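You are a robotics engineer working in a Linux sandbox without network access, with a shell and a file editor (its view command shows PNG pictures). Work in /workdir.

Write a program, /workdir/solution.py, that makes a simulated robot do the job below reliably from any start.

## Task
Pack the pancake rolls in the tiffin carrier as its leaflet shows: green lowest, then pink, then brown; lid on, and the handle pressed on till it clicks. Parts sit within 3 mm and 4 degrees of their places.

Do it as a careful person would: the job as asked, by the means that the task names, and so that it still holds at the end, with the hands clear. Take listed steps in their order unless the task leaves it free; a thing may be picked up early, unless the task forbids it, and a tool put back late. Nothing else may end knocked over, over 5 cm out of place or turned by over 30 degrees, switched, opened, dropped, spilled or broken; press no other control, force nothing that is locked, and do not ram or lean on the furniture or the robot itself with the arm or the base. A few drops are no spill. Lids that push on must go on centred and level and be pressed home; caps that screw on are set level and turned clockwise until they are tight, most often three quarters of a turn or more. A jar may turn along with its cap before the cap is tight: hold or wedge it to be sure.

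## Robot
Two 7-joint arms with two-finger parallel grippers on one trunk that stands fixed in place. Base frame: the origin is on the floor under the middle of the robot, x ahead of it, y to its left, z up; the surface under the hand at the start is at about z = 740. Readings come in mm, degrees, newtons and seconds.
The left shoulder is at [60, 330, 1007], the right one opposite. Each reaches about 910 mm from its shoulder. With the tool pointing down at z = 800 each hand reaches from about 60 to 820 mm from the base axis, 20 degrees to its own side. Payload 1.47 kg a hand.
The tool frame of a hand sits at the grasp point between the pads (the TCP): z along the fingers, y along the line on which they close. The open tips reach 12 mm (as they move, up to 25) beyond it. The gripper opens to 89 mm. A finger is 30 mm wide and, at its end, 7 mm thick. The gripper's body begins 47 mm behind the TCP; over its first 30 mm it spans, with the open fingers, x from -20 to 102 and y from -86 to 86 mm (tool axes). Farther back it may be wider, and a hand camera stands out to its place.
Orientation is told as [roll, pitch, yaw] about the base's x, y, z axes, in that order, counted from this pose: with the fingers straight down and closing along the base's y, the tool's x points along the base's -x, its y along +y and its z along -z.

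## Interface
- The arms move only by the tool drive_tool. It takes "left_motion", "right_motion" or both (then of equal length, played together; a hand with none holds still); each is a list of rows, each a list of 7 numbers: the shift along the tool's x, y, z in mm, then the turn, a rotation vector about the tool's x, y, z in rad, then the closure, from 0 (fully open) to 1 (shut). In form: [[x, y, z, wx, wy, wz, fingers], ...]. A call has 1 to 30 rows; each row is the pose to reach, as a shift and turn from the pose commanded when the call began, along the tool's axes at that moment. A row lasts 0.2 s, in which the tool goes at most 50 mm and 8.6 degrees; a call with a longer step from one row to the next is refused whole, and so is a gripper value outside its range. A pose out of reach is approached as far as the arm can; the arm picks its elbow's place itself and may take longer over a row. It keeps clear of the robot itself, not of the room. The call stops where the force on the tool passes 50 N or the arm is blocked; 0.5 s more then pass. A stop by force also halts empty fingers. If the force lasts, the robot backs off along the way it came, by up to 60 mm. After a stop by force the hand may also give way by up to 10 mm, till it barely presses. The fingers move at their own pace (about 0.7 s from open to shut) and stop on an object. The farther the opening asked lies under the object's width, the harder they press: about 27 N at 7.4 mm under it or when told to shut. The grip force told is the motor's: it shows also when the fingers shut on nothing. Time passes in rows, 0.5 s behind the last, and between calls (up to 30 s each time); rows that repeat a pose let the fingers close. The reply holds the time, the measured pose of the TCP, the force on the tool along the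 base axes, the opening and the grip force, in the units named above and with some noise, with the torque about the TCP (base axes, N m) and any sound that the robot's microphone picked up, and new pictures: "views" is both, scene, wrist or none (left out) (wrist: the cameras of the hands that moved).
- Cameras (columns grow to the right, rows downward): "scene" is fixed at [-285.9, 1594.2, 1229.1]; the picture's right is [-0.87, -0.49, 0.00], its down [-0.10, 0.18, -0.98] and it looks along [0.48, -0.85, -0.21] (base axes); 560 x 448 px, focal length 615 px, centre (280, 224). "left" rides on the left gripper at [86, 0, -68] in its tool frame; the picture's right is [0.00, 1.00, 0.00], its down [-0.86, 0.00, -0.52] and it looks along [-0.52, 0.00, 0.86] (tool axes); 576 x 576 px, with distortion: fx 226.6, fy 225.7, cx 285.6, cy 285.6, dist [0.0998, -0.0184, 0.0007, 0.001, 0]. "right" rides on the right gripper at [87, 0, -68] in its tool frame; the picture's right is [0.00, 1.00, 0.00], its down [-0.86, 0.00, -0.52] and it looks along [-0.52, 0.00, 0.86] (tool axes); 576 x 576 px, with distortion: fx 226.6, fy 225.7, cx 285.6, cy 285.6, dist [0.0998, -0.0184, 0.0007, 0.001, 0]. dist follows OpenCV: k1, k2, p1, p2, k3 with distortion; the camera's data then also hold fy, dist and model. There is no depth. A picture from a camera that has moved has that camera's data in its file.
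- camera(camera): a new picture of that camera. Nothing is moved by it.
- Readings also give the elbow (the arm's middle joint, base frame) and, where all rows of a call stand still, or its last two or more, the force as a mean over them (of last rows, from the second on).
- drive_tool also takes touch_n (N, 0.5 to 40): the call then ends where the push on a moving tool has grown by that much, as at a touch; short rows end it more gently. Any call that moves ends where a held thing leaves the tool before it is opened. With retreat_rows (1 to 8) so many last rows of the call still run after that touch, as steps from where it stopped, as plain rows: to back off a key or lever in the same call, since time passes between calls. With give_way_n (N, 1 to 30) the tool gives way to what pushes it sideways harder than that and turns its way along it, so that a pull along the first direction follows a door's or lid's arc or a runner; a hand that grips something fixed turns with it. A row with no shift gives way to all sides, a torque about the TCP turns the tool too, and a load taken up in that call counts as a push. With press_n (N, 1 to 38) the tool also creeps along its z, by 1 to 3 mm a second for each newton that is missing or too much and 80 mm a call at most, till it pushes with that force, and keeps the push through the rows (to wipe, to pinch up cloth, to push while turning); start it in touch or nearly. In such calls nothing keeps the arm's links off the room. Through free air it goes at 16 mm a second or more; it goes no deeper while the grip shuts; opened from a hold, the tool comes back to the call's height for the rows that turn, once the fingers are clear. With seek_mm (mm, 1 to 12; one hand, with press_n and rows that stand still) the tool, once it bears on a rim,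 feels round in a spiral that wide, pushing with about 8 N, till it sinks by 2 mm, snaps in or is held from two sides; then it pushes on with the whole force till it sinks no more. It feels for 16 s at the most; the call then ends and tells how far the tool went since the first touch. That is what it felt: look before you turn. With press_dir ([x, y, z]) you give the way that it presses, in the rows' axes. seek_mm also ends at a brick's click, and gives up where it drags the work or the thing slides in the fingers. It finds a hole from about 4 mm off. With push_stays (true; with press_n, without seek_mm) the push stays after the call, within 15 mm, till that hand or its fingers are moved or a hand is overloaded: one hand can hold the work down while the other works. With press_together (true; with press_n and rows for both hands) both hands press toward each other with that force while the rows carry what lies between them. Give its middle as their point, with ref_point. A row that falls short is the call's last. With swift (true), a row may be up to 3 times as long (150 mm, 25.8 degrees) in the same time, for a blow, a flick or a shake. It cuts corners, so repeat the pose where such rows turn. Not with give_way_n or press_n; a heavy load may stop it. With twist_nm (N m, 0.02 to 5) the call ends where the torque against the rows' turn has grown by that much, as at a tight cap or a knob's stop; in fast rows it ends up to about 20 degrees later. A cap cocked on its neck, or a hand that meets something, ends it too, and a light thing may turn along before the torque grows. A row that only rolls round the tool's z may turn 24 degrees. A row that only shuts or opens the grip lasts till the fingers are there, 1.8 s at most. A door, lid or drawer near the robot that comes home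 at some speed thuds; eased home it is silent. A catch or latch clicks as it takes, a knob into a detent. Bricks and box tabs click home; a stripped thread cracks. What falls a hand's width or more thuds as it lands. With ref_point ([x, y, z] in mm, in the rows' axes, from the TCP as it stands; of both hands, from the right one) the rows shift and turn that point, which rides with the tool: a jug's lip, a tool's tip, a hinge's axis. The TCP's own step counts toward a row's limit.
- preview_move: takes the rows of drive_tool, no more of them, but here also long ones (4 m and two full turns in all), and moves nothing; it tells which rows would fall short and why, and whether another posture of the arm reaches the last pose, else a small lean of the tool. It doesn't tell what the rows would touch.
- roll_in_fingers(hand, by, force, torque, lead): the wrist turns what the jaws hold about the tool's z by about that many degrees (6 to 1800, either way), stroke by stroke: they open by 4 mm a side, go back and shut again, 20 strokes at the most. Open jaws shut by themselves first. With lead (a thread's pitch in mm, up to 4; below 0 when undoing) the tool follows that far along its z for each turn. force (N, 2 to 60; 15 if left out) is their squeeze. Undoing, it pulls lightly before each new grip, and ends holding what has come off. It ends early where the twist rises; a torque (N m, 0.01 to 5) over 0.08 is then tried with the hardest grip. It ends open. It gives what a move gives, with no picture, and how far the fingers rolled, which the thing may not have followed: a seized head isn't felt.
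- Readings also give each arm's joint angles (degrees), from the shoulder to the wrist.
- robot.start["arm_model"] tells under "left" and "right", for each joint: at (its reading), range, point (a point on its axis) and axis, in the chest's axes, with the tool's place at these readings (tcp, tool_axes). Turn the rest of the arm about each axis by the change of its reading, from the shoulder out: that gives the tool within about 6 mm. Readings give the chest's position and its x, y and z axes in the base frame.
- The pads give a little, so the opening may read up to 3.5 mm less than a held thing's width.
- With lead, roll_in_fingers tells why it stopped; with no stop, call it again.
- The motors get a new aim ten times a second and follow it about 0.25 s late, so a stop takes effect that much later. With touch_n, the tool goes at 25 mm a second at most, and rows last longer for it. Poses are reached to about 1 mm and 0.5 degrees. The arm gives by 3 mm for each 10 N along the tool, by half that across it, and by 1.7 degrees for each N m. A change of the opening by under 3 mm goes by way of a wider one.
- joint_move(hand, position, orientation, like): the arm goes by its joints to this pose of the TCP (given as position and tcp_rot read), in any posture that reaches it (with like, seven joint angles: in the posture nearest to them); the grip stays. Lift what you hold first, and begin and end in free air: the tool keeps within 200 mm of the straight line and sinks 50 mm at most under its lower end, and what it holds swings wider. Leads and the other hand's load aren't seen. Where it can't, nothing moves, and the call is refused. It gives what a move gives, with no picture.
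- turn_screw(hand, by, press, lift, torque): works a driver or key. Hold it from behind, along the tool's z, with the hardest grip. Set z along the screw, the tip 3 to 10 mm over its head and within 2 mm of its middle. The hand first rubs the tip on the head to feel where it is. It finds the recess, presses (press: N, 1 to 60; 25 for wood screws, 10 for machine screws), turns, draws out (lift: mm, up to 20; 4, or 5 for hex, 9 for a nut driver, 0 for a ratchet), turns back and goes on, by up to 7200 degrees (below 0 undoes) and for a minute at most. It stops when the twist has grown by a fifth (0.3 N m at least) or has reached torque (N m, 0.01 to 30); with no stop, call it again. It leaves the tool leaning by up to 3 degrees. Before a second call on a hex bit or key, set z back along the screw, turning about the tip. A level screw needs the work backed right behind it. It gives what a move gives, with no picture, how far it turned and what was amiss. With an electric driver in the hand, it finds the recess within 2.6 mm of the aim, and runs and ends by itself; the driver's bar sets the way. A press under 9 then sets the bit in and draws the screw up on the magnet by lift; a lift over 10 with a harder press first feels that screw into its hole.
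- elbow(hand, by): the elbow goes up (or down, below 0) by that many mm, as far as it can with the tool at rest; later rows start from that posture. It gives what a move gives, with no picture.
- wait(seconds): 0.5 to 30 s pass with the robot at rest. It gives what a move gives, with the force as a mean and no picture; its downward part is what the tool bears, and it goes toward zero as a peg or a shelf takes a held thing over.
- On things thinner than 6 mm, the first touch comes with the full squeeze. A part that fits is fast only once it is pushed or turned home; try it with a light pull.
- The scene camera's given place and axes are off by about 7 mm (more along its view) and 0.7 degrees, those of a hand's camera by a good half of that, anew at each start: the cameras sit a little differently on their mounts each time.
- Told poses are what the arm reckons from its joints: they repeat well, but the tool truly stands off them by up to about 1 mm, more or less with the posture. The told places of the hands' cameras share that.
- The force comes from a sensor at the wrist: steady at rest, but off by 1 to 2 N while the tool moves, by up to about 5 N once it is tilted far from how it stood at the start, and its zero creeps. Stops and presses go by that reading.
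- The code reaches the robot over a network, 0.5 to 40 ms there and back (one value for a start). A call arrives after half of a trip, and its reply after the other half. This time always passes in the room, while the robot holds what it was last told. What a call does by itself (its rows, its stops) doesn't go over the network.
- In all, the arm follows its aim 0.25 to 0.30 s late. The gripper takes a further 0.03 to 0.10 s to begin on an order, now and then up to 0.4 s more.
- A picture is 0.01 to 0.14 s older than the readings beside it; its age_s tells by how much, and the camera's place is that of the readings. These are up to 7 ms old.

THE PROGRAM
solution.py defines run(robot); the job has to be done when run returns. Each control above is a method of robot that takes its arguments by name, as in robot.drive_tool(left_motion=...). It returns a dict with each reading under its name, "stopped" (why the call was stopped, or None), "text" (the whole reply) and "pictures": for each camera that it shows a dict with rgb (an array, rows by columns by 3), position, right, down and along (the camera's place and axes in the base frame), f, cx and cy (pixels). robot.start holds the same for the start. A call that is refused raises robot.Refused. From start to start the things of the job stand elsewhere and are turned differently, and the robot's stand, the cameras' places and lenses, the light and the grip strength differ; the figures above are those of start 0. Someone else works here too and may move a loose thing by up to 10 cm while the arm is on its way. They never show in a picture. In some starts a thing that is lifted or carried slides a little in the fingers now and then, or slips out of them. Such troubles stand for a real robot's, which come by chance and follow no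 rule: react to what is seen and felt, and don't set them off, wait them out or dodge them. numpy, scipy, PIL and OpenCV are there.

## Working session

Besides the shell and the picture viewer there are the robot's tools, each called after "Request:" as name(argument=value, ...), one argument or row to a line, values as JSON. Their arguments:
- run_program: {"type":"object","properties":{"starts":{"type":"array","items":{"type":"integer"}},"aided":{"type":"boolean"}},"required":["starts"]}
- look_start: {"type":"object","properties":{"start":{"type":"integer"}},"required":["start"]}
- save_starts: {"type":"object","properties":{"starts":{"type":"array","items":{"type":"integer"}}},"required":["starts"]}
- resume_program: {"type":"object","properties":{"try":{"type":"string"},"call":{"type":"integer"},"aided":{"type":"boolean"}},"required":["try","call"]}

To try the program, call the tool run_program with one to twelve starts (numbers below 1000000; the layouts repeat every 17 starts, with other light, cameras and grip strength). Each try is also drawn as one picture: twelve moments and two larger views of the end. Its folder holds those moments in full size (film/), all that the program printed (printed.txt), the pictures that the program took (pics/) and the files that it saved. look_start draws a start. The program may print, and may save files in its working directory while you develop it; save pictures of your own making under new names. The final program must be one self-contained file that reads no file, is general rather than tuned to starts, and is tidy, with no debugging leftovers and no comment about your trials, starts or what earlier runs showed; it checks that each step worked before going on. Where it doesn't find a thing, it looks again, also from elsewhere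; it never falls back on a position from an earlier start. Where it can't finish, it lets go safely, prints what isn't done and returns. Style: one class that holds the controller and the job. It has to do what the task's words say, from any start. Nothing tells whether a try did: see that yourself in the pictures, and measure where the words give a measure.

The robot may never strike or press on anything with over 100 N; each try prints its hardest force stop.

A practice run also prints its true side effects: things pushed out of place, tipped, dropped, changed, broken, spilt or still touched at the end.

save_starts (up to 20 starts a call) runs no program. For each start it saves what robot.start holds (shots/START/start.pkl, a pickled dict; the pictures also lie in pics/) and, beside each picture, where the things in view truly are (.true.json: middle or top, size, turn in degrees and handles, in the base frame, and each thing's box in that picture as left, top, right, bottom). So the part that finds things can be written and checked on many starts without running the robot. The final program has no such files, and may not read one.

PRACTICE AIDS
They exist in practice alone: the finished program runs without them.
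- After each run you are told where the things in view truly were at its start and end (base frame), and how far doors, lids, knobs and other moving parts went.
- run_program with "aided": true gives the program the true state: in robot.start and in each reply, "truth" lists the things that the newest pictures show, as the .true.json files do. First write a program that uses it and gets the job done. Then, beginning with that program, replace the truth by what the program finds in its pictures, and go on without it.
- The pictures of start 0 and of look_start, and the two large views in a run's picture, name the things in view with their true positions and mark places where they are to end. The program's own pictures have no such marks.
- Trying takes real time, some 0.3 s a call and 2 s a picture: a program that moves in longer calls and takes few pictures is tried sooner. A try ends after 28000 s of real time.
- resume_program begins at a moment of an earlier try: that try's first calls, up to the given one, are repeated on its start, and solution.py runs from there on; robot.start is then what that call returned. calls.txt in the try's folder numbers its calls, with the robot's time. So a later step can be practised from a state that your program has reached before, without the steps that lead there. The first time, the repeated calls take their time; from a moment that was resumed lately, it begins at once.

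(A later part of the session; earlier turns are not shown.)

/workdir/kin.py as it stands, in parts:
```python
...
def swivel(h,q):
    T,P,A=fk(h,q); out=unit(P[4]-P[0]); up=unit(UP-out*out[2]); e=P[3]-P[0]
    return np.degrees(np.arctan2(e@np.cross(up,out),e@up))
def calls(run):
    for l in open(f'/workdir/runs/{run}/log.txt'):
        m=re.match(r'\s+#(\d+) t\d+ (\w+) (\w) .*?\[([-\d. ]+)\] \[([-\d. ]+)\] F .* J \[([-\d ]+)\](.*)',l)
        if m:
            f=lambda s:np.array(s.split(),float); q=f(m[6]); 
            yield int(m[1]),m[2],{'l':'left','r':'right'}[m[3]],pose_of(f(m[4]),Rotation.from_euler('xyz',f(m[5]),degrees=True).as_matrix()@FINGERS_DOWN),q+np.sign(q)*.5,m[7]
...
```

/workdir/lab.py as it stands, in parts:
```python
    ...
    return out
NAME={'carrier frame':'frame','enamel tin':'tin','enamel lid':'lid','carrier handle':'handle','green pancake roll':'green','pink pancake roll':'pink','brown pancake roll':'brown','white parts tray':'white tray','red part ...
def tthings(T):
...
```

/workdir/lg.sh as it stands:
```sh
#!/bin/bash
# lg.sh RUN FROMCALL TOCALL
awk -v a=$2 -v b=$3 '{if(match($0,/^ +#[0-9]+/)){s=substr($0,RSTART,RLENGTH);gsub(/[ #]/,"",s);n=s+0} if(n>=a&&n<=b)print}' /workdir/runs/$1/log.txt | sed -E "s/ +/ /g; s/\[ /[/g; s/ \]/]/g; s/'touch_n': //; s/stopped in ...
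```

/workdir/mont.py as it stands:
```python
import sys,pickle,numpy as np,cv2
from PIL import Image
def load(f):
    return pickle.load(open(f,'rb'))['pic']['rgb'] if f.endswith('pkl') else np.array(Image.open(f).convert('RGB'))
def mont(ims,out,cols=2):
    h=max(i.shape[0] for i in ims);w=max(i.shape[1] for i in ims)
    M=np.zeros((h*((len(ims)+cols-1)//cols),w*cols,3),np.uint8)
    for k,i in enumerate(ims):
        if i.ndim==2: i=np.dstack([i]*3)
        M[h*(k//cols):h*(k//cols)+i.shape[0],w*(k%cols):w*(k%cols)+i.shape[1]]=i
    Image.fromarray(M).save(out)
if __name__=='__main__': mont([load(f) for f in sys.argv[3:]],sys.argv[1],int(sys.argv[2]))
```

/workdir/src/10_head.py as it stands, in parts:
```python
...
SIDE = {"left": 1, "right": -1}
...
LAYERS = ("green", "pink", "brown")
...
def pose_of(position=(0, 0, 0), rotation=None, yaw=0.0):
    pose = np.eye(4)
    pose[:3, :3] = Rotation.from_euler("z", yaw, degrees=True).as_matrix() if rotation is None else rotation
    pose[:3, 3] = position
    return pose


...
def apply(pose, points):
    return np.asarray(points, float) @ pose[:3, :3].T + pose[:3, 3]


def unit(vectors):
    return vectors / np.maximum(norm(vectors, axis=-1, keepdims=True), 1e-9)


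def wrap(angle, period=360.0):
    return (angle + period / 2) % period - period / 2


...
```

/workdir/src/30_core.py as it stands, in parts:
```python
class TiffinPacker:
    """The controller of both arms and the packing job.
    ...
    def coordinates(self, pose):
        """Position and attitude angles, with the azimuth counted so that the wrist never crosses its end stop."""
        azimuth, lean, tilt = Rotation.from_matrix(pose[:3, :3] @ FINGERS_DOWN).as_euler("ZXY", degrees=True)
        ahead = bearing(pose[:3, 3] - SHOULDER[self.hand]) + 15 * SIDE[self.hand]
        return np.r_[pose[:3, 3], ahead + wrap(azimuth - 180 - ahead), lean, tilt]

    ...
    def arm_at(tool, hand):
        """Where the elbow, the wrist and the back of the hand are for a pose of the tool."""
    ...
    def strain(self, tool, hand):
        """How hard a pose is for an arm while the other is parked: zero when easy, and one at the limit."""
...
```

View /tmp/a.png

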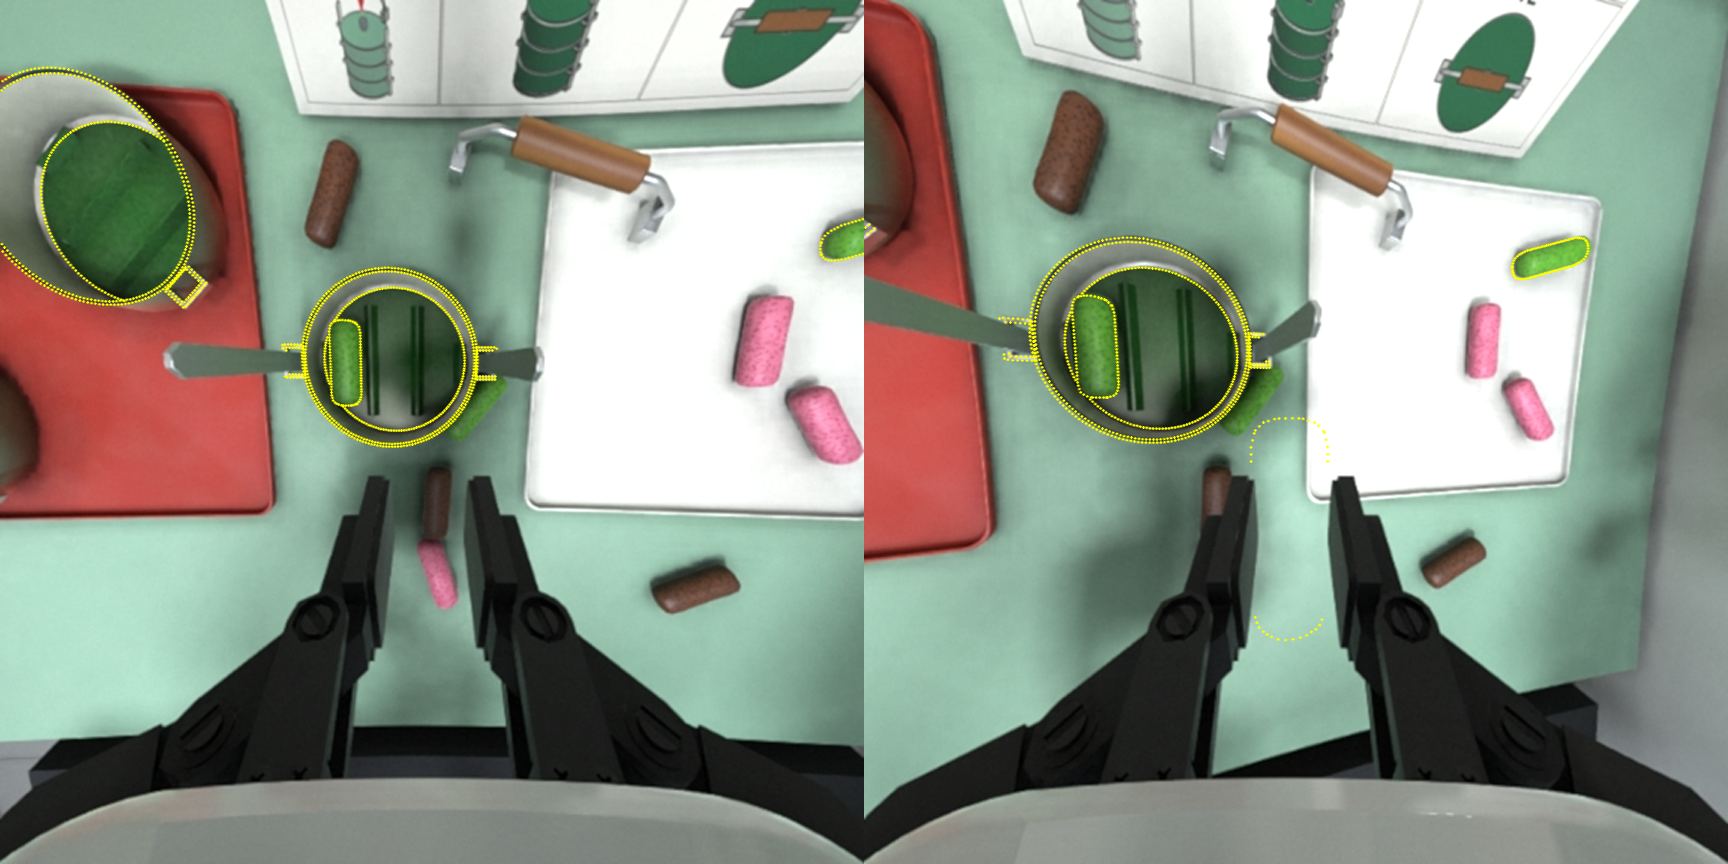

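```bash
cd /workdir && grep "^END" runs/031_start30/log.txt | cut -c1-1500; ./lg.sh 031_start30 125 200 200 | grep -v "fit frame\|elbow" | head -120
```

```text
END frame [415.0, -34.0] -97 ti(2.0,0.2,767|1,0) ti(2.0,0.2,812|1,0) ti(1.0,0.1,857|-1,0) li(2.0,0.2,891|0,0) ha(-0.0,0.0,936|0,0) ['#148 the roll met something on its way into the tin', '#160 the roll met something on its way into the tin', '#171 the roll met something on its way into the tin', '#185 the roll met something on its way into the tin', '#197 the roll met something on its way into the tin', '#208 the roll met something on its way into the tin', '#352 the green has left the hand', '#384 the green has left the hand', '#516 the roll met something on its way into the tin', '#517 the pink needs another grip', '#556 the pink needs another grip', '#631 the pink has left the hand', '#731 the hand was stopped on its way', '#740 the brown has left the hand', '#902 the brown has left the hand', '#929 the brown has left the hand', '#954 something has been moved at the brown', '#1027 the hand was stopped on its way', '#1032 the lid has left the hand'] calls 1098 pics 188 t 1783.3 cpu 212 elbow -282.0
 #125 t218 r 1 [716.7 -375.6 778] [-16.2 24.4 74.9] F [0 -0.1 -0.2] w 24.5 0.2 J [39 58 -47 88 16 39 100] 
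 #126 t219 r 1 [716.7 -375.6 778] [-16.2 24.4 74.9] F [0 0 -0.1] w 24.5 0.4 J [39 58 -47 88 16 39 100] 
 #127 t220 r 1 [716.7 -375.6 778] [-16.2 24.4 74.9] F [0.1 0 -0.1] w 24.5 0.5 J [39 58 -47 88 16 39 100] 
 #128 t221 r 2 [716.7 -375.7 778] [-16.2 24.4 74.9] F [0.1 0.1 -0.1] w 35.7 0.1 J [39 58 -47 88 16 39 100] 
 #129 t222 r 2 [716.7 -375.6 777.9] [-16.2 24.4 74.9] F [0 0.1 0.1] w 24.1 0.3 J [39 58 -47 88 16 39 100] 
 #130 t223 r 1 [716.7 -375.6 777.9] [-16.2 24.4 74.9] F [0 0 0] w 24.1 0.9 J [39 58 -47 88 16 39 100] 
 #131 t224 r 1 [716.7 -375.7 777.9] [-16.2 24.4 74.9] F [0 0.1 -0.2] w 24.1 0.2 J [39 58 -47 88 16 39 100] 
 #132 t225 r 1 [716.7 -375.7 777.9] [-16.2 24.4 74.9] F [-0.1 0.1 -0.1] w 24.1 0.5 J [39 58 -47 88 16 39 100] 
 #133 t226 r 2 [716.7 -375.7 778] [-16.2 24.4 74.9] F [0 0 0] w 35.7 0.0 J [39 58 -47 88 16 39 100] 
 #134 t227 r 2 [716.7 -375.7 777.9] [-16.2 24.4 74.9] F [-0.1 0.1 0] w 23.1 0.9 J [39 58 -47 88 16 39 100] 
 #135 t228 r 1 [716.7 -375.7 777.9] [-16.2 24.4 74.9] F [-0.1 0 -0.1] w 23.1 1.2 J [39 58 -47 88 16 39 100] 
 #136 t230 r 6 [716.8 -375.7 827.7] [-16.7 24 74.7] F [-0.1 -0.2 -0.3] w 23.1 0.8 J [40 53 -50 89 14 43 99] 
> lay_roll -1 
 #137 LOOK frame [416.0, -36.0] -95 ti(0.9,1.1,767|0,0)
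> check_load 
 fit green [137] sup 0.48 [722.1 -380 805.3] -98.3 moved 1.0 3.8 err [0.1 0 0.3] yaw 0.7 tilt 3.8/4
 fit green [137] sup 0.28 [722.1 -379.9 806.3] -98.3 moved 0.2 0.3 err [0.1 0.1 1.3] yaw 0.7 tilt 0.3/4
> locate_carrier 
 #138 t232 r 9 [620.6 -283.5 970.3] [-16.5 23.2 98.1] F [0 -0.3 -0.4] w 23.1 1.4 J [76 18 -69 115 -7 41 93] 
 #140 t236 r 13 [333.3 -7.3 975.8] [-16.1 20.4 168] F [0.2 0.6 -1.1] w 23.1 1.0 J [167 50 -120 144 48 47 26] 
 #141 LOOK frame [416.0, -36.0] -95 ti(0.9,1.1,767|0,0)
 fit tin [141] sup 0.85 [417.1 -34.5 743.9] -95.1 moved 3.6 0.1 err [0.2 2.5 -0.6] yaw -0.1 tilt 0.1/0
 #143 t239 r 4 [418.5 -10.4 967.4] [-15.8 20.4 168.1] F [0 0 -0.8] w 23.1 1.2 J [151 34 -111 136 42 37 22] 
 #144 t246 r 7 {3} [416.1 -9.7 832] [-15.8 20.4 168.1] F [0.1 0.2 -0.6] w 23.1 0.7 J [118 21 -66 142 51 8 16] 
 #145 LOOK frame [416.0, -36.0] -95 ti(0.9,1.1,767|0,0) gr(-32.1,0.2,809|-1,6)
> check_load 
 #146 t246 r 1 [416.2 -9.5 832.1] [-15.8 20.4 168.1] F [0 0.1 -0.5] w 23.1 1.2 J [118 21 -66 142 51 8 16] 
 fit green [145] sup 0.58 [419.8 -4.1 809.3] -5.3 moved 1.1 1.2 err [0.8 -0.1 0.3] yaw 0.7 tilt 1.3/6
 fit green [145] sup 0.58 [419.8 -4.1 809.3] -5.3 moved 1.1 1.2 err [0.8 -0.1 0.3] yaw 0.7 tilt 1.3/6
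 fit tin [145, 141] sup 0.72 [417.5 -35.6 743.1] -94.9 moved 1.4 0.2 err [0.6 1.4 -1.4] yaw 0.1 tilt 0.1/0
 #147 t251 r 14 {2} [417.6 -2.1 796.5] [-16 19.1 168.5] F [0 0.2 -0.6] w 23.1 0.9 J [100 23 -47 138 64 5 4] ['TOUCH13']
 #148 t253 r 5 [416.9 -12.3 832.8] [-15.7 18.8 168.6] F [0.1 0 -0.6] w 23.1 0.9 J [117 19 -67 142 50 10 16] 
!! lay_roll RuntimeError('the roll met something on its way into the tin')
> lay_roll -1 
 #149 LOOK frame [416.0, -36.0] -95 ti(0.9,1.1,767|0,0) gr(-30.1,0.4,810|0,7)
> check_load 
 fit green [149] sup 0.61 [420 -6.5 810] -4.8 moved 0.1 0.3 err [1 -0.5 0] yaw 0.2 tilt 0.1/7
 fit green [149] sup 0.64 [420 -6.5 810] -4.8 moved 0.1 0.3 err [1 -0.5 0] yaw 0.2 tilt 0.1/7
> locate_carrier 
 #151 t256 r 6 [360.7 -8.3 971.9] [-15.8 18.9 168.5] F [0 -0.4 -0.6] w 23.1 0.5 J [159 48 -116 141 52 48 20] 
 #153 t258 r 2 [332.6 -5.5 975.6] [-15.9 19.1 168.3] F [0.6 0.4 -0.6] w 23.1 1.2 J [172 43 -123 144 41 43 31] 
 #154 LOOK frame [416.0, -36.0] -95 ti(0.9,1.1,767|0,0)
 fit tin [154] sup 0.85 [418.4 -35.3 743.4] -95.3 moved 0.9 0.3 err [1.4 1.6 -1.1] yaw -0.3 tilt 0.0/0
 #155 t260 r 4 [418.6 -11.3 967.1] [-15.6 18.9 167.9] F [-0.1 0.4 -0.3] w 23.1 0.9 J [150 33 -111 135 43 39 22] 
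 #156 t266 r 7 {3} [416.6 -10.4 832.5] [-15.9 18.8 168.1] F [-0.1 0.3 -0.6] w 23.1 0.7 J [119 22 -68 141 55 12 12] 
 #157 LOOK frame [416.0, -36.0] -95 ti(0.9,1.1,767|0,0) gr(-31.1,0.3,809|0,7)
> check_load 
 #158 t267 r 1 [416.6 -10.4 832.6] [-15.9 18.8 168.1] F [0 0.2 -0.6] w 23.1 1.0 J [119 22 -68 141 55 12 12] 
 fit green [157] sup 0.59 [419.7 -4.6 809.8] -5.2 moved 0.2 0.4 err [0.7 0.4 0.8] yaw -0.2 tilt 0.3/7
 fit green [157] sup 0.57 [419.7 -4.6 809.8] -5.2 moved 0.1 0.4 err [0.7 0.4 0.8] yaw -0.2 tilt 0.4/7
 fit tin [157, 154] sup 0.73 [418.3 -35.6 743.5] -95.2 moved 0.3 0.1 err [1.3 1.4 -1] yaw -0.2 tilt 0.0/0
 #159 t271 r 14 {2} [418.4 -6.8 812.6] [-16 18.7 168.1] F [-0.3 0.3 -0.5] w 23.1 0.3 J [109 23 -57 140 61 9 7] ['TOUCH8']
 #160 t272 r 4 [418.3 -11.5 832.4] [-15.6 18.4 168.3] F [0.3 0.3 -0.7] w 23.1 0.8 J [118 22 -68 141 53 12 13] 
!! lay_roll RuntimeError('the roll met something on its way into the tin')
> lay_roll -1 
 #161 LOOK frame [416.0, -36.0] -95 ti(0.9,1.1,767|0,0) gr(-30.2,1.4,809|0,7)
> check_load 
 fit green [161] sup 0.58 [421.2 -5.7 809.6] -5.1 moved 0.0 0.0 err [1.2 0.3 0.6] yaw -0.1 tilt 0.2/7
 fit green [161] sup 0.57 [421.2 -5.7 809.6] -5.1 moved 0.0 0.0 err [1.2 0.3 0.6] yaw -0.1 tilt 0.2/7
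> locate_carrier 
 #163 t275 r 6 [361.2 -7.5 973.5] [-15.7 18.6 168.2] F [0.1 -0.1 -0.8] w 23.1 1.3 J [158 48 -116 140 52 49 20] 
 #165 t277 r 2 [332.5 -5.2 975.1] [-15.6 18.5 168.2] F [-0.1 -0.1 -0.8] w 23.1 0.9 J [172 43 -123 144 41 44 31] 
 #166 LOOK frame [416.0, -36.0] -95 ti(0.9,1.1,767|0,0)
 fit tin [166] sup 0.86 [417.8 -35.5 742.9] -95.3 moved 0.8 0.1 err [0.8 1.5 -1.6] yaw -0.3 tilt 0.0/0
 #167 t279 r 4 [418 -11.3 966.6] [-16.1 18.2 167.9] F [0.1 0.6 -0.9] w 23.1 0.8 J [150 34 -111 135 44 40 20] 
 #168 t285 r 7 {3} [417.6 -10.5 832.2] [-15.8 18.6 168] F [-0.1 0.2 -0.5] w 23.1 1.1 J [119 22 -68 141 55 12 12] 
 #169 LOOK frame [416.0, -36.0] -95 ti(0.9,1.1,767|0,0) gr(-31.2,1.3,809|-1,7)
> check_load 
 fit green [169] sup 0.57 [420.3 -4.7 809.4] -5.4 moved 0.3 0.0 err [0.3 0.3 0.4] yaw 0.6 tilt 0.1/7
 fit green [169] sup 0.57 [420.2 -4.7 809.4] -5.4 moved 0.3 0.0 err [0.2 0.3 0.4] yaw 0.6 tilt 0.1/7
 fit tin [169, 166] sup 0.80 [417.7 -36 742.6] -95.3 moved 0.6 0.1 err [0.7 1 -1.9] yaw -0.3 tilt 0.1/0
 #170 t289 r 14 {2} [417.9 -6.3 805.1] [-15.8 18.6 167.9] F [-0.1 0.1 -0.7] w 23.1 1.1 J [107 24 -55 139 64 9 6] ['TOUCH10']
 #171 t291 r 4 [418.9 -11.7 832] [-15.8 18.6 168] F [0.1 0.1 -0.9] w 23.1 0.9 J [118 22 -68 141 54 12 13] 
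!! lay_roll RuntimeError('the roll met something on its way into the tin')
> lay_roll -1 
 #172 LOOK frame [416.0, -36.0] -96 ti(0.0,0.0,767|0,0) gr(-30.4,1.8,809|0,7)
> check_load 
 fit green [172] sup 0.54 [421.7 -5.9 809.2] -5.4 moved 0.1 0.0 err [0.7 0.1 0.2] yaw 0.6 tilt 0.1/7
 fit green [172] sup 0.54 [421.7 -5.9 809.2] -5.4 moved 0.1 0.0 err [0.7 0.1 0.2] yaw 0.6 tilt 0.1/7
> locate_carrier 
 #174 t294 r 6 [361.9 -7.5 972.8] [-15.7 18.4 168.3] F [0.1 0.2 -0.4] w 23.1 1.2 J [158 48 -116 140 52 49 20] 
 #176 t296 r 2 [332 -5.7 974.4] [-15.7 18.6 167.9] F [0 0.2 -0.6] w 23.1 1.0 J [172 43 -123 144 41 44 31] 
 #177 LOOK frame [416.0, -36.0] -96 ti(0.0,0.0,767|0,0)
 fit tin [177] sup 0.87 [417.5 -34.9 742.7] -95.8 moved 1.1 0.5 err [1.5 1.1 -1.8] yaw 0.2 tilt 0.0/0
 #178 t298 r 4 [417.6 -10.4 968] [-16 18.5 167.3] F [-0.2 0.7 -0.6] w 23.1 0.7 J [152 31 -112 136 40 38 24] 
 #179 t304 r 7 {3} [417.4 -11.2 831.4] [-15.8 18.5 167.9] F [-0.1 0.1 -0.6] w 23.1 0.3 J [116 19 -65 142 48 10 18] 
 #180 LOOK frame [416.0, -36.0] -96 ti(0.0,0.0,767|0,0) gr(-30.1,-0.2,808|0,7)
> check_load 
 #181 t305 r 1 [417.3 -11.3 831.4] [-15.8 18.5 167.9] F [-0.2 0 -0.4] w 23.1 0.7 J [116 19 -65 142 48 10 18] 
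 #182 t306 r 1 [417.3 -11.3 831.4] [-15.8 18.5 167.9] F [-0.1 0.3 -0.6] w 23.1 1.0 J [116 19 -65 142 48 10 18] 
 #183 t306 r 1 [417.3 -11.3 831.4] [-15.8 18.5 167.9] F [0 0.1 -0.6] w 23.1 0.9 J [116 19 -65 142 48 10 18] 
 fit green [180] sup 0.57 [420.3 -5.5 808.6] -5.5 moved 0.3 0.0 err [1.3 0.5 0.6] yaw 0.5 tilt 0.1/7
 fit green [180] sup 0.57 [420.3 -5.5 808.6] -5.5 moved 0.3 0.1 err [1.3 0.5 0.6] yaw 0.5 tilt 0.1/7
 fit tin [180, 177] sup 0.80 [417.5 -35.3 742.4] -95.8 moved 0.5 0.1 err [1.5 0.7 -2.1] yaw 0.2 tilt 0.0/0
 #184 t310 r 14 {2} [418.6 -6.6 808.9] [-15.8 18.5 167.4] F [-0.1 0.2 -0.8] w 23.1 0.9 J [104 21 -52 140 55 7 13] ['TOUCH9']
 #185 t312 r 4 [417.5 -10.2 831.3] [-15.4 18.3 167.6] F [0.1 0 -0.7] w 23.1 0.9 J [116 19 -66 142 46 10 19] 
!! lay_roll RuntimeError('the roll met something on its way into the tin')
> lay_roll -1 
 #186 LOOK frame [415.0, -35.0] -96 ti(0.9,1.1,767|0,0) gr(-30.3,0.8,808|0,7)
> check_load 
 fit green [186] sup 0.60 [420.3 -4.7 808.4] -5.9 moved 0.0 0.1 err [1.3 0.3 0.4] yaw 0.1 tilt 0.5/7
 fit green [186] sup 0.58 [420.3 -4.7 808.4] -5.9 moved 0.1 0.1 err [1.3 0.3 0.4] yaw 0.1 tilt 0.5/7
> locate_carrier 
 #188 t315 r 6 [360.3 -7.5 973.1] [-15.9 18.6 167.7] F [0.1 0 -0.9] w 23.1 0.8 J [158 48 -116 140 52 49 21] 
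 #190 t317 r 2 [332.2 -4.4 975.2] [-15.8 18.7 167.3] F [0.2 0.2 -0.6] w 23.1 0.9 J [172 43 -122 144 41 44 32] 
 #191 LOOK frame [415.0, -35.0] -96 ti(0.9,1.1,767|0,0)
 fit tin [191] sup 0.86 [417.6 -35.3 743.3] -96.0 moved 0.9 0.3 err [1.5 0.7 -1.2] yaw -0.0 tilt 0.0/0
 #192 t319 r 4 [417.5 -10.5 967.4] [-15.8 18.6 167.4] F [0.2 0.5 -0.9] w 23.1 0.5 J [152 32 -112 136 40 38 24] 
 #193 t325 r 7 {3} [417.6 -10.9 831.6] [-15.8 18.6 167.3] F [-0.1 0.2 -0.6] w 23.1 0.6 J [116 19 -66 142 48 10 18] 
 #194 LOOK frame [415.0, -35.0] -96 ti(0.9,1.1,767|0,0) gr(-30.4,1.8,808|0,7)
> check_load 
 #195 t326 r 1 [417.5 -10.9 831.6] [-15.8 18.6 167.4] F [0 0.1 -0.6] w 23.1 1.0 J [116 19 -66 142 48 10 18] 
 fit green [194] sup 0.55 [420.5 -5.2 808.8] -6.0 moved 0.1 0.3 err [0.5 -0.2 0.8] yaw 0.0 tilt 0.2/7
 fit green [194] sup 0.54 [420.5 -5.2 808.7] -6.0 moved 0.1 0.2 err [0.5 -0.2 0.7] yaw 0.0 tilt 0.2/7
 fit tin [194, 191] sup 0.78 [417.5 -35.4 742.7] -95.9 moved 0.6 0.1 err [1.5 0.6 -1.8] yaw 0.1 tilt 0.1/0
 #196 t330 r 14 {2} [418.4 -5.9 808.9] [-15.9 18.6 167.3] F [-0.2 -0.5 -0.3] w 23.1 1.0 J [104 21 -52 140 55 6 13] ['TOUCH9']
 #197 t331 r 4 [417.7 -11 830.9] [-15.5 18.3 167.5] F [0.1 0.3 -0.8] w 23.1 0.9 J [116 19 -66 142 47 10 19] 
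!! lay_roll RuntimeError('the roll met something on its way into the tin')
> lay_roll -1 
 #198 LOOK frame [415.0, -35.0] -96 ti(0.9,1.1,767|0,0) gr(-30.4,1.8,808|0,7)
```

```bash
cd /workdir && export OMP_NUM_THREADS=1 OPENBLAS_NUM_THREADS=1; python - <<'EOF'
from kin2 import *
import os
p=TiffinPacker(SimpleNamespace(start=None)); R=[]
for r in sorted(glob.glob('runs/031*')):
    for n,k,h,T,q,ex in calls(os.path.basename(r)):
        if q[5]<32 and k=='drive':
            e,w,b=p.arm_at(T,h); f=w-e
            kink=np.degrees(np.arctan2(unit(b-w)@f,T[:3,2]@f))
            R.append((r[-2:],n,h[0],int(q[5]),int(kink),round(p.strain(T,h),2),int(-SIDE[h]*swivel(h,q)),T[:3,3].astype(int).tolist(),int(q[4]),'TOUCH' if 'force on the tool' in ex else ''))
last=None
for x in R:
    if last is None or x[0]!=last[0] or norm(np.subtract(x[7],last[7]))>30 or x[-1]: print(*x); last=x
EOF
```

```text
17 128 l 17 26 0.52 24 [304, -88, 826] 86 
17 130 l 22 23 0.69 32 [319, -114, 773] 103 TOUCH
17 152 l 28 37 0.71 37 [542, -121, 829] 30 
17 154 l 25 34 0.63 37 [574, -123, 777] 32 
17 156 l 28 38 0.61 36 [572, -122, 827] 29 
17 162 l 27 40 0.0 27 [482, 84, 832] 0 
17 164 l 20 33 0.26 28 [481, 93, 790] 2 
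17 166 l 26 39 0.02 27 [465, 83, 825] 0 
17 478 r 23 32 0.28 29 [480, 84, 876] 55 
17 480 r 18 27 0.5 29 [480, 94, 835] 61 
17 482 r 20 30 0.37 28 [464, 84, 871] 54 
17 518 r 28 50 0.42 11 [422, -350, 774] 24 
17 594 r 25 38 0.05 21 [559, -315, 831] 71 
17 596 r 27 33 0.25 26 [581, -308, 777] 86 
17 598 r 27 38 0.06 24 [581, -310, 826] 73 
17 606 r 28 39 0.34 28 [477, 95, 879] 52 
17 608 r 31 43 0.29 27 [464, 84, 915] 46 
17 632 l 26 43 0.0 19 [484, 36, 922] 37 
17 634 l 20 37 0.1 18 [485, 25, 880] 42 
17 636 l 24 41 0.0 18 [470, 34, 916] 35 
18 105 l 26 42 0.0 19 [406, 6, 822] 58 
18 106 l 26 39 0.03 21 [407, 5, 781] 69 
18 107 l 24 38 0.08 21 [407, 5, 777] 72 TOUCH
18 109 l 23 42 0.0 16 [400, 17, 816] 57 
18 143 r 31 43 0.0 35 [541, -232, 831] 11 
18 145 r 22 34 0.22 34 [558, -255, 776] 15 
18 170 l 31 43 0.07 33 [379, -17, 826] 10 
18 172 l 22 34 0.2 34 [406, -7, 773] 14 TOUCH
18 175 l 29 41 0.04 33 [405, -5, 823] 9 
18 193 r 21 32 0.6 34 [460, 114, 825] 28 
18 195 r 16 27 0.63 33 [487, 116, 773] 31 
18 198 r 21 32 0.6 33 [487, 115, 823] 28 
18 203 r 31 42 0.0 29 [649, 136, 832] 37 
18 205 r 27 38 0.07 29 [649, 145, 789] 37 
18 207 r 27 38 0.09 28 [632, 137, 825] 36 
18 303 l 30 40 0.0 37 [647, 145, 792] 33 
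18 510 r 22 32 0.3 32 [732, -283, 829] 40 
18 512 r 20 29 0.4 32 [759, -292, 777] 42 
18 515 r 25 35 0.18 33 [759, -292, 827] 38 
20 245 r 30 41 0.0 36 [705, -441, 773] 30 
20 380 r 29 40 0.0 28 [513, -218, 778] 53 
23 86 l 30 43 0.0 26 [440, -26, 800] 37 
23 87 l 30 42 0.0 27 [440, -26, 791] 38 TOUCH
23 147 r 27 42 0.0 17 [548, -135, 970] -1 
23 149 r 24 43 0.0 15 [528, -92, 971] 25 
23 179 r 24 36 0.14 34 [625, -160, 829] 21 
23 181 r 19 30 0.36 34 [649, -176, 777] 24 
23 183 r 24 36 0.14 33 [649, -177, 827] 21 
23 185 r 28 43 0.0 16 [604, -132, 969] 4 
23 187 r 25 43 0.0 17 [569, -103, 970] 25 
23 277 l 28 44 0.0 17 [620, 89, 966] 11 
23 313 r 23 40 0.0 17 [558, -193, 970] 15 
23 315 r 30 48 0.0 17 [524, -96, 972] 44 
23 425 r 22 36 0.16 28 [421, -135, 773] 12 TOUCH
23 427 r 30 43 0.13 27 [421, -136, 822] 7 
23 436 r 30 43 0.0 23 [482, 36, 880] 56 
23 438 r 31 47 0.0 19 [472, 23, 916] 48 
24 119 r 29 37 0.11 35 [652, 144, 789] 52 
24 121 r 30 37 0.09 35 [636, 134, 824] 52 
24 255 r 31 40 0.0 35 [635, 133, 869] 47 
24 282 r 31 44 0.24 29 [363, -107, 772] 22 
27 201 l 31 39 0.0 40 [705, 97, 797] 39 
27 360 r 26 41 0.0 18 [556, -338, 965] 9 
27 362 r 4 20 0.78 21 [555, -338, 830] 38 
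27 364 r -3 15 0.99 15 [582, -349, 777] 42 
27 366 r 4 20 0.76 20 [581, -351, 827] 37 
27 371 r 30 39 0.01 38 [601, 0, 980] 35 
27 387 r 25 36 0.13 22 [538, -239, 829] 85 
27 389 r 31 33 0.28 30 [564, -225, 777] 98 
27 405 r 28 36 0.13 24 [565, -225, 827] 85 
27 429 r 26 40 0.0 23 [589, -4, 974] 43 
28 105 l 31 39 0.02 26 [457, 51, 818] 80 
28 167 r 30 34 0.22 38 [603, 94, 833] 62 
28 170 r 26 29 0.43 38 [604, 105, 791] 68 
28 172 r 26 30 0.36 37 [587, 95, 826] 65 
28 212 l 30 32 0.29 35 [604, 44, 834] 76 
29 99 r 28 46 0.0 16 [524, -148, 896] 61 
29 113 r 25 32 0.29 32 [605, 93, 833] 56 
29 115 r 20 27 0.52 33 [604, 104, 791] 60 
29 117 r 20 28 0.45 31 [584, 96, 825] 58 
29 145 r 23 39 0.16 21 [405, -109, 773] 32 
29 147 r 30 46 0.16 21 [405, -108, 823] 24 
29 218 l 29 42 0.0 30 [603, 94, 878] 7 
29 220 l 24 36 0.13 30 [605, 103, 836] 9 
29 222 l 28 41 0.0 29 [586, 94, 870] 6 
29 339 r 22 36 0.15 21 [582, -333, 831] 67 
29 341 r 23 31 0.35 26 [606, -330, 777] 81 TOUCH
29 343 r 25 36 0.15 24 [605, -330, 827] 67 
29 349 r 28 38 0.05 38 [517, -19, 980] 28 
29 408 r 31 47 0.21 20 [410, -193, 773] 20 
30 144 r 8 25 0.58 19 [416, -9, 832] 51 
30 147 r 5 23 0.68 17 [417, -2, 796] 64 TOUCH
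30 148 r 10 28 0.48 18 [416, -12, 832] 50 
30 159 r 9 25 0.58 19 [418, -6, 812] 61 TOUCH
30 170 r 9 24 0.61 19 [417, -6, 805] 64 TOUCH
30 184 r 7 25 0.59 16 [418, -6, 808] 55 TOUCH
30 196 r 6 24 0.6 16 [418, -5, 808] 55 TOUCH
30 207 r 7 25 0.59 17 [418, -5, 812] 55 TOUCH
30 315 r 27 39 0.01 31 [409, -70, 788] 12 
30 492 r 25 42 0.0 17 [513, -186, 853] 62 
30 513 r 24 38 0.05 23 [415, -11, 875] 47 
30 515 r 20 35 0.19 22 [417, -5, 852] 50 TOUCH
30 522 r 31 35 0.18 34 [557, -4, 783] 72 
30 523 r 31 34 0.21 34 [558, -4, 776] 73 TOUCH
30 525 r 31 37 0.09 32 [546, -13, 813] 67 
30 599 r 27 42 0.0 21 [413, 0, 839] 54 
30 613 r 31 49 0.0 15 [523, -145, 966] 28 
30 780 r 30 39 0.03 32 [420, 0, 877] 55 
30 970 r 28 43 0.0 21 [462, -503, 768] 58 
30 987 r 31 50 0.0 17 [463, -502, 819] 42 
30 1041 l 27 42 0.0 23 [486, 209, 796] 42 
32 81 l 31 48 0.0 17 [646, 42, 966] 27 
32 148 r 29 34 0.2 34 [651, 32, 833] 64 
32 150 r 24 29 0.43 33 [650, 41, 790] 69 
32 152 r 24 30 0.37 31 [632, 32, 824] 66 
32 174 r 30 42 0.0 34 [650, -26, 790] 12 
32 187 r 30 41 0.0 27 [439, -113, 773] 62 
32 234 l 31 40 0.46 36 [617, -139, 830] 33 
32 236 l 30 39 0.38 39 [644, -147, 777] 37 
32 260 r 29 33 0.25 30 [638, -394, 830] 81 
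32 262 r 29 30 0.4 33 [666, -394, 777] 89 
32 273 r 30 34 0.24 32 [666, -393, 827] 79 
32 299 r 23 38 0.36 21 [450, -445, 773] 54 
32 301 r 30 45 0.38 22 [450, -444, 823] 44 
32 375 l 28 38 0.04 32 [524, -44, 773] 39 
32 454 r 27 40 0.0 24 [504, 5, 981] -1 
32 482 l 30 39 0.17 40 [473, 125, 997] 35 
33 76 l 28 43 0.0 19 [509, 292, 845] 1 
33 78 l 17 33 0.26 21 [522, 307, 789] 10 
33 80 l 25 41 0.0 18 [523, 308, 838] 2 
33 193 l 21 36 0.15 25 [492, 470, 846] 31 
33 195 l 12 27 0.5 21 [504, 487, 788] 39 
33 197 l 20 35 0.19 23 [505, 486, 837] 30 
33 215 l 24 31 0.8 41 [532, -153, 826] 45 
33 217 l 22 28 0.83 42 [561, -160, 775] 46 
33 222 l 26 33 0.79 42 [562, -158, 825] 45 
33 273 r 30 46 0.0 15 [723, -113, 973] 20 
33 288 r 26 34 0.23 29 [667, -247, 829] 64 
33 290 r 24 30 0.38 31 [695, -243, 776] 71 
33 306 r 27 35 0.2 31 [694, -244, 825] 63 
33 376 r 29 48 0.01 16 [522, -432, 974] 48 
33 379 r 24 42 0.0 16 [543, -441, 918] 72 
33 421 r 30 45 0.0 15 [691, -217, 970] 0 
33 423 r 30 47 0.0 15 [680, -154, 971] 30 
33 448 l 31 47 0.0 15 [686, 372, 974] 9 
33 450 l 29 47 0.0 14 [657, 314, 979] 32 
33 484 r 28 45 0.0 15 [645, -97, 1008] 17 
```

```bash
cd /workdir && export OMP_NUM_THREADS=1 OPENBLAS_NUM_THREADS=1; python - <<'EOF'
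from lab import *
import os
for r in sorted(glob.glob('runs/031*')):
    R=pickle.load(open(r+'/rec.pkl','rb')); out=[]
    p=TiffinPacker(SimpleNamespace(start=None))
    for a in R:
        if a['load'] is None or a['things'][a['load']][0] not in LAYERS: continue
        k,q=a['things'][a['load']]; fr=[x for kk,x in a['things'] if kk=='frame'][0]
        if norm((q-fr)[:2,3])>40 or q[2,3]>915: continue
        c=[t for t in a['truth'] if NAME.get(t['name'])==k]
        if not c: continue
        t=min(c,key=lambda t:norm(t['centre']-q[:3,3]))
        if norm(t['centre']-q[:3,3])>20: continue
        p.hand=a['view'].hand
        out.append('%d:T%.0f/t%d/h%.0f'%(a['view'].n,p.coordinates(a['view'].tool)[5],t['tilt'],t['foot_top_z'][1]-t['foot_top_z'][0]))
    print(r[-2:],*out)
EOF
```

```text
17 163:T24/t3/h26 325:T-27/t3/h26 422:T10/t2/h27 479:T24/t4/h28 508:T24/t2/h27 528:T-1/t1/h25 605:T19/t3/h26 633:T20/t3/h26 666:T-1/t0/h25
18 157:T24/t4/h27 204:T24/t4/h29 403:T20/t140/h36 408:T20/t140/h37 471:T24/t4/h29 523:T24/t5/h29 551:T19/t0/h25 609:T25/t4/h27 641:T16/t5/h31 667:T9/t0/h24
20 119:T23/t5/h29 153:T24/t4/h28 181:T10/t0/h25 232:T25/t4/h27 256:T19/t4/h29 288:T10/t1/h25 340:T18/t1/h26 370:T18/t1/h26 393:T11/t2/h26
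21
23 111:T26/t5/h27 195:T26/t1/h25 226:T11/t1/h25 288:T25/t0/h24 321:T27/t2/h27 351:T8/t2/h27 410:T18/t1/h26 435:T19/t1/h25 463:T10/t0/h25
24 118:T26/t2/h26 139:T25/t1/h25 182:T10/t0/h25 252:T26/t2/h26 273:T26/t38/h37 290:T20/t1/h26 345:T24/t1/h25 369:T9/t8/h36 411:T8/t2/h27
27 124:T24/t1/h26 166:T30/t2/h27 192:T11/t1/h26 259:T25/t1/h25 279:T30/t1/h26 309:T10/t1/h25 377:T23/t2/h27 433:T30/t1/h25 465:T12/t1/h27
28 168:T25/t4/h27
29 114:T26/t1/h26 134:T25/t1/h25 155:T8/t1/h26 219:T26/t1/h26 241:T26/t2/h26 294:T10/t1/h26 354:T19/t1/h25 395:T20/t5/h31 496:T12/t39/h38
30 145:T21/t6/h32 149:T19/t7/h34 157:T19/t7/h33 161:T19/t7/h34 169:T19/t7/h34 172:T19/t7/h34 180:T19/t7/h34 186:T19/t7/h34 194:T19/t7/h34 198:T19/t7/h34 206:T19/t7/h34 209:T19/t7/h34 217:T21/t6/h32 314:T22/t4/h30 438:T3/t0/h25 447:T-1/t5/h31 514:T16/t6/h31 517:T16/t6/h32 518:T16/t6/h32 584:T-23/t2/h26 660:T25/t5/h29 684:T11/t2/h26 779:T18/t78/h32 849:T9/t8/h36 1002:T11/t11/h38
32 149:T25/t0/h25 173:T26/t1/h25 198:T11/t0/h25 245:T26/t1/h26 286:T25/t0/h25 308:T10/t1/h25 365:T11/t1/h26 384:T11/t1/h26 458:T11/t2/h27
33 113:T31/t2/h27 134:T26/t1/h27 164:T12/t2/h27 231:T32/t1/h25 280:T26/t2/h26 312:T23/t2/h27 363:T31/t0/h24 392:T31/t1/h25 429:T27/t7/h33
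```

```bash
cd /workdir && cat > fin.py <<'EOF'
"""fin.py GLOB: true offsets of the packed rolls from their beds (tin frame), from the last look of each layer."""
from lab import *
for r in sorted(glob.glob('runs/'+sys.argv[1])):
    R=pickle.load(open(r+'/rec.pkl','rb')); out={}
    for a in R:
        T=a['truth']; f=[t for t in T if t['name']=='carrier frame']
        if not f: continue
        for lv,k in enumerate(LAYERS):
            tin=[t for t in T if t['name']=='enamel tin' and norm(np.subtract(t['centre'],f[0]['centre'])[:2])<8 and abs(t['centre'][2]-767-45*lv)<4]
            if not tin: continue
            F=pose_of(tin[0]['centre'],yaw=tin[0]['yaw'])
            rolls=[(apply(inv(F),t['centre']),t) for t in T if NAME.get(t['name'])==k]
            rolls=sorted([(x,t) for x,t in rolls if norm(x[:2])<60 and abs(x[2]+6)<8],key=lambda e:e[0][0])
            if len(rolls)==3: out[k]=' '.join('(%.1f,%.1f|%d,%d)'%(wrap(x[0],42),x[1],wrap(t['yaw']-tin[0]['yaw'],90),t['tilt'])+('!' if norm([wrap(x[0],42),x[1]])>2.5 else '') for x,t in rolls)
    print(r[5:],*[k[0]+' '+v for k,v in out.items()])
EOF
python fin.py '031*'; grep -n "misfit\|complete\|ease" runs/031_start30/log.txt | tail -60 | cut -c1-90
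```

```text
031_start17 g (0.9,-0.1|1,1) (0.0,0.0|0,0) (-0.9,0.1|0,0) p (-0.2,-1.1|0,0) (-0.1,-1.0|0,0) (-2.0,-0.8|0,0) b (-0.1,-0.1|1,0) (-1.0,0.1|0,0) (-1.9,0.2|0,0)
031_start18 g (-0.2,-0.4|3,0) (1.0,0.1|0,139) (1.3,-0.5|-1,0) p (-0.2,-0.4|0,0) (0.0,0.0|0,0) (-0.7,-0.7|0,0) b (1.8,0.5|-1,0) (0.9,1.1|0,0) (1.2,-0.2|0,0)
031_start20 g (0.4,0.5|0,0) (-1.0,-0.2|0,0) (-1.6,0.3|0,0) p (0.3,1.5|-1,0) (-1.0,-0.2|0,0) (-0.6,0.5|0,0) b (0.7,-0.8|0,0) (1.1,-0.9|0,0) (1.3,1.0|1,0)
031_start21
031_start23 g (-0.0,-0.2|0,0) (1.0,0.1|0,1) (-1.0,0.1|-1,0) p (1.0,-0.1|0,0) (0.1,-1.0|0,0) (-1.0,0.1|0,0) b (-0.0,0.5|-1,0) (-1.0,1.0|0,0) (1.0,-0.5|-1,0)
031_start24 g (0.0,0.0|1,0) (-1.0,0.0|0,0) (0.0,1.0|1,0) p (1.0,0.0|1,39) (0.0,0.0|-1,0) (0.0,0.0|-1,0) b (-0.0,-0.3|1,0) (1.0,1.0|0,0) (-1.0,0.3|1,0)
031_start27 g (-0.0,0.2|1,1) (0.0,0.0|0,0) (-0.9,0.9|1,0) p (0.9,-0.9|0,0) (-0.1,-1.0|0,0) (0.0,-0.2|0,0) b (-0.2,-1.1|1,0) (0.1,1.0|0,1) (0.1,0.1|0,0)
031_start28
031_start29 g (-0.0,0.3|1,0) (0.0,-1.0|0,0) (-1.0,0.7|0,0) p (1.0,-0.7|2,0) (0.0,-1.0|1,0) (-1.0,-1.3|0,0) b (1.0,1.0|0,1) (0.0,1.0|0,40) (-0.0,0.0|1,0)
031_start30 g (-1.3,0.5|0,0) (-0.1,1.0|0,0) (0.2,0.4|0,1) p (0.8,-0.3|0,0) (-1.1,0.9|0,1) (1.3,-0.5|1,0) b (-0.6,1.1|0,0) (1.0,0.1|0,0) (-0.6,-0.2|0,80)
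031_start32 g (0.0,0.7|0,0) (1.0,-1.0|0,0) (0.0,0.3|0,0) p (2.0,-1.0|1,0) (1.0,-1.0|0,0) (0.0,0.0|-1,0) b (-1.0,-0.2|-1,0) (0.0,0.0|-1,0) (0.0,0.3|0,0)
031_start33 g (1.0,-1.4|0,0) (1.0,0.0|-1,0) (0.1,-1.5|2,0) p (1.0,-0.4|1,0) (0.0,-1.0|0,1) (0.0,0.5|1,0) b (1.0,0.6|0,0) (-1.0,-0.0|1,1) (-1.0,-0.6|-1,0)
115:> complete tin 
165:   misfit tin 0.48 [-0.9 -1.1  4.6]
166:> complete green 
390:   misfit green 0.71 [-42.   -2.1  16.2]
391:> ease_roll green -1 
423:   misfit green 0.82 [-41.8  -1.8  14.7]
424:> ease_roll green -1 
449:   misfit green 0.91 [-40.5  -0.3  16.1]
450:> ease_roll green -1 
478:   misfit green 0.58 [-43.   -1.4  14.6]
529:   misfit green 0.42 [-42.8  -1.   16.4]
531:   misfit green 0.40 [42.3 -1.2 16. ]
589:   misfit green 0.41 [-42.5  -1.1  16.1]
591:   misfit green 0.45 [42.5 -1.3 15.7]
642:   misfit green 0.36 [-42.7  -0.9  14.4]
644:   misfit green 0.71 [43.4 -1.6 14. ]
653:> ease_roll green 1 
676:   misfit green 0.34 [-42.6  -0.9  15.5]
678:   misfit green 0.41 [42.6 -1.1 15.1]
750:   misfit green 0.37 [-42.7  -0.9  16.2]
752:   misfit green 0.49 [43.2 -0.9 15.8]
754:   misfit green 0.45 [ 0.5 -1.3 15.9]
755:> complete tin 
811:   misfit tin 0.27 [-0.1 -0.3 45.7]
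812:> complete pink 
991:   misfit pink 1.04 [-44.6  -1.7  15.7]
992:> ease_roll pink -1 
1014:   misfit pink 0.41 [-42.6  -0.5  15.8]
1063:   misfit pink 0.41 [-42.5  -0.2  15.5]
1119:   misfit pink 0.42 [-42.5  -0.8  15.6]
1121:   misfit pink 0.26 [42.5 -0.6 16.4]
1162:   misfit pink 0.53 [ 1.5 -0.6 16.2]
1164:   misfit pink 0.51 [-43.2  -1.   12.8]
1166:   misfit pink 0.40 [43.2  0.  13.6]
1167:> complete tin 
1222:   misfit tin 0.38 [-1.   0.2 44.8]
1223:> complete brown 
1338:   misfit brown 0.99 [-39.  -0.  17.]
1339:> ease_roll brown -1 
1364:   misfit brown 0.76 [-44.3   0.   13.8]
1365:> ease_roll brown -1 
1390:   misfit brown 0.53 [-40.5  -0.3  16.3]
1445:   misfit brown 0.53 [-40.6  -0.8  16.7]
1447:   misfit brown 0.52 [42.7 -1.4 15.9]
1557:   misfit brown 0.31 [-41.3  -0.6  16.7]
1559:   misfit brown 0.55 [42.9 -1.4 15.9]
1605:   misfit brown 0.32 [-41.1  -0.4  16.8]
1607:   misfit brown 0.57 [42.9 -1.4 16.1]
1646:   misfit brown 0.50 [-40.7  -0.7  16.6]
1648:   misfit brown 0.56 [42.7 -1.5 15.8]
1714:   misfit brown 0.23 [-41.4  -0.2  16.6]
1716:   misfit brown 0.32 [ 0.9  0.3 15.8]
1718:   misfit brown 0.53 [42.8 -1.4 15.9]
1719:> complete lid 
1884:   misfit lid 0.20 [-0.1  0.6 38.4]
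1885:> complete handle 
```

```bash
cd /workdir && for r in runs/01[3-7]_* runs/031_*; do [ -f $r/log.txt ] && python - $r <<'EOF'
import sys,re
L=open(sys.argv[1]+'/log.txt').read().splitlines(); kind=None; prev=None; t0=None; out=[]
for l in L:
    m=re.match(r'> pick_up (\w+)',l)
    if m: kind=m[1]; t0=None; prev=None
    if l.startswith('> let_go'): kind=None
    m=re.match(r'\s+#(\d+) t(\d+) (\w+) (\w) .*?\[([-\d. ]+)\] \[([-\d. ]+)\] F .* w ([\d.]+) ([\d.]+) J',l)
    if m and kind in('tin','lid','handle'):
        w,F=float(m[7]),float(m[8]); P=[float(x) for x in m[5].split()]
        if t0 is None and F>15 and w>3: t0=(int(m[2]),P)
        elif t0 and (w<2.5 or 'left the tool' in l):
            out.append('%s #%s dt %d dz %.0f dxy %.0f w %.1f'%(kind,m[1],int(m[2])-t0[0],P[2]-t0[1][2],((P[0]-t0[1][0])**2+(P[1]-t0[1][1])**2)**.5,w)); kind=None
print(sys.argv[1][5:],out)
EOF
done
```

```text
013_start0 []
013_start1 []
013_start10 []
013_start13 []
013_start3 []
014_start0 []
014_start12 []
014_start2 []
014_start4 []
014_start5 []
014_start9 []
015_start4 []
016_start14 []
016_start15 []
016_start2 []
016_start26 []
016_start3 ['tin #84 dt 4 dz 187 dxy 30 w 0.0']
016_start5 []
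016_start6 []
016_start8 []
031_start17 []
031_start18 []
031_start20 []
031_start21 []
031_start23 []
031_start24 []
031_start27 []
031_start28 []
031_start29 []
031_start30 ['lid #1027 dt 8 dz 197 dxy 285 w 0.0']
031_start32 []
031_start33 []
```

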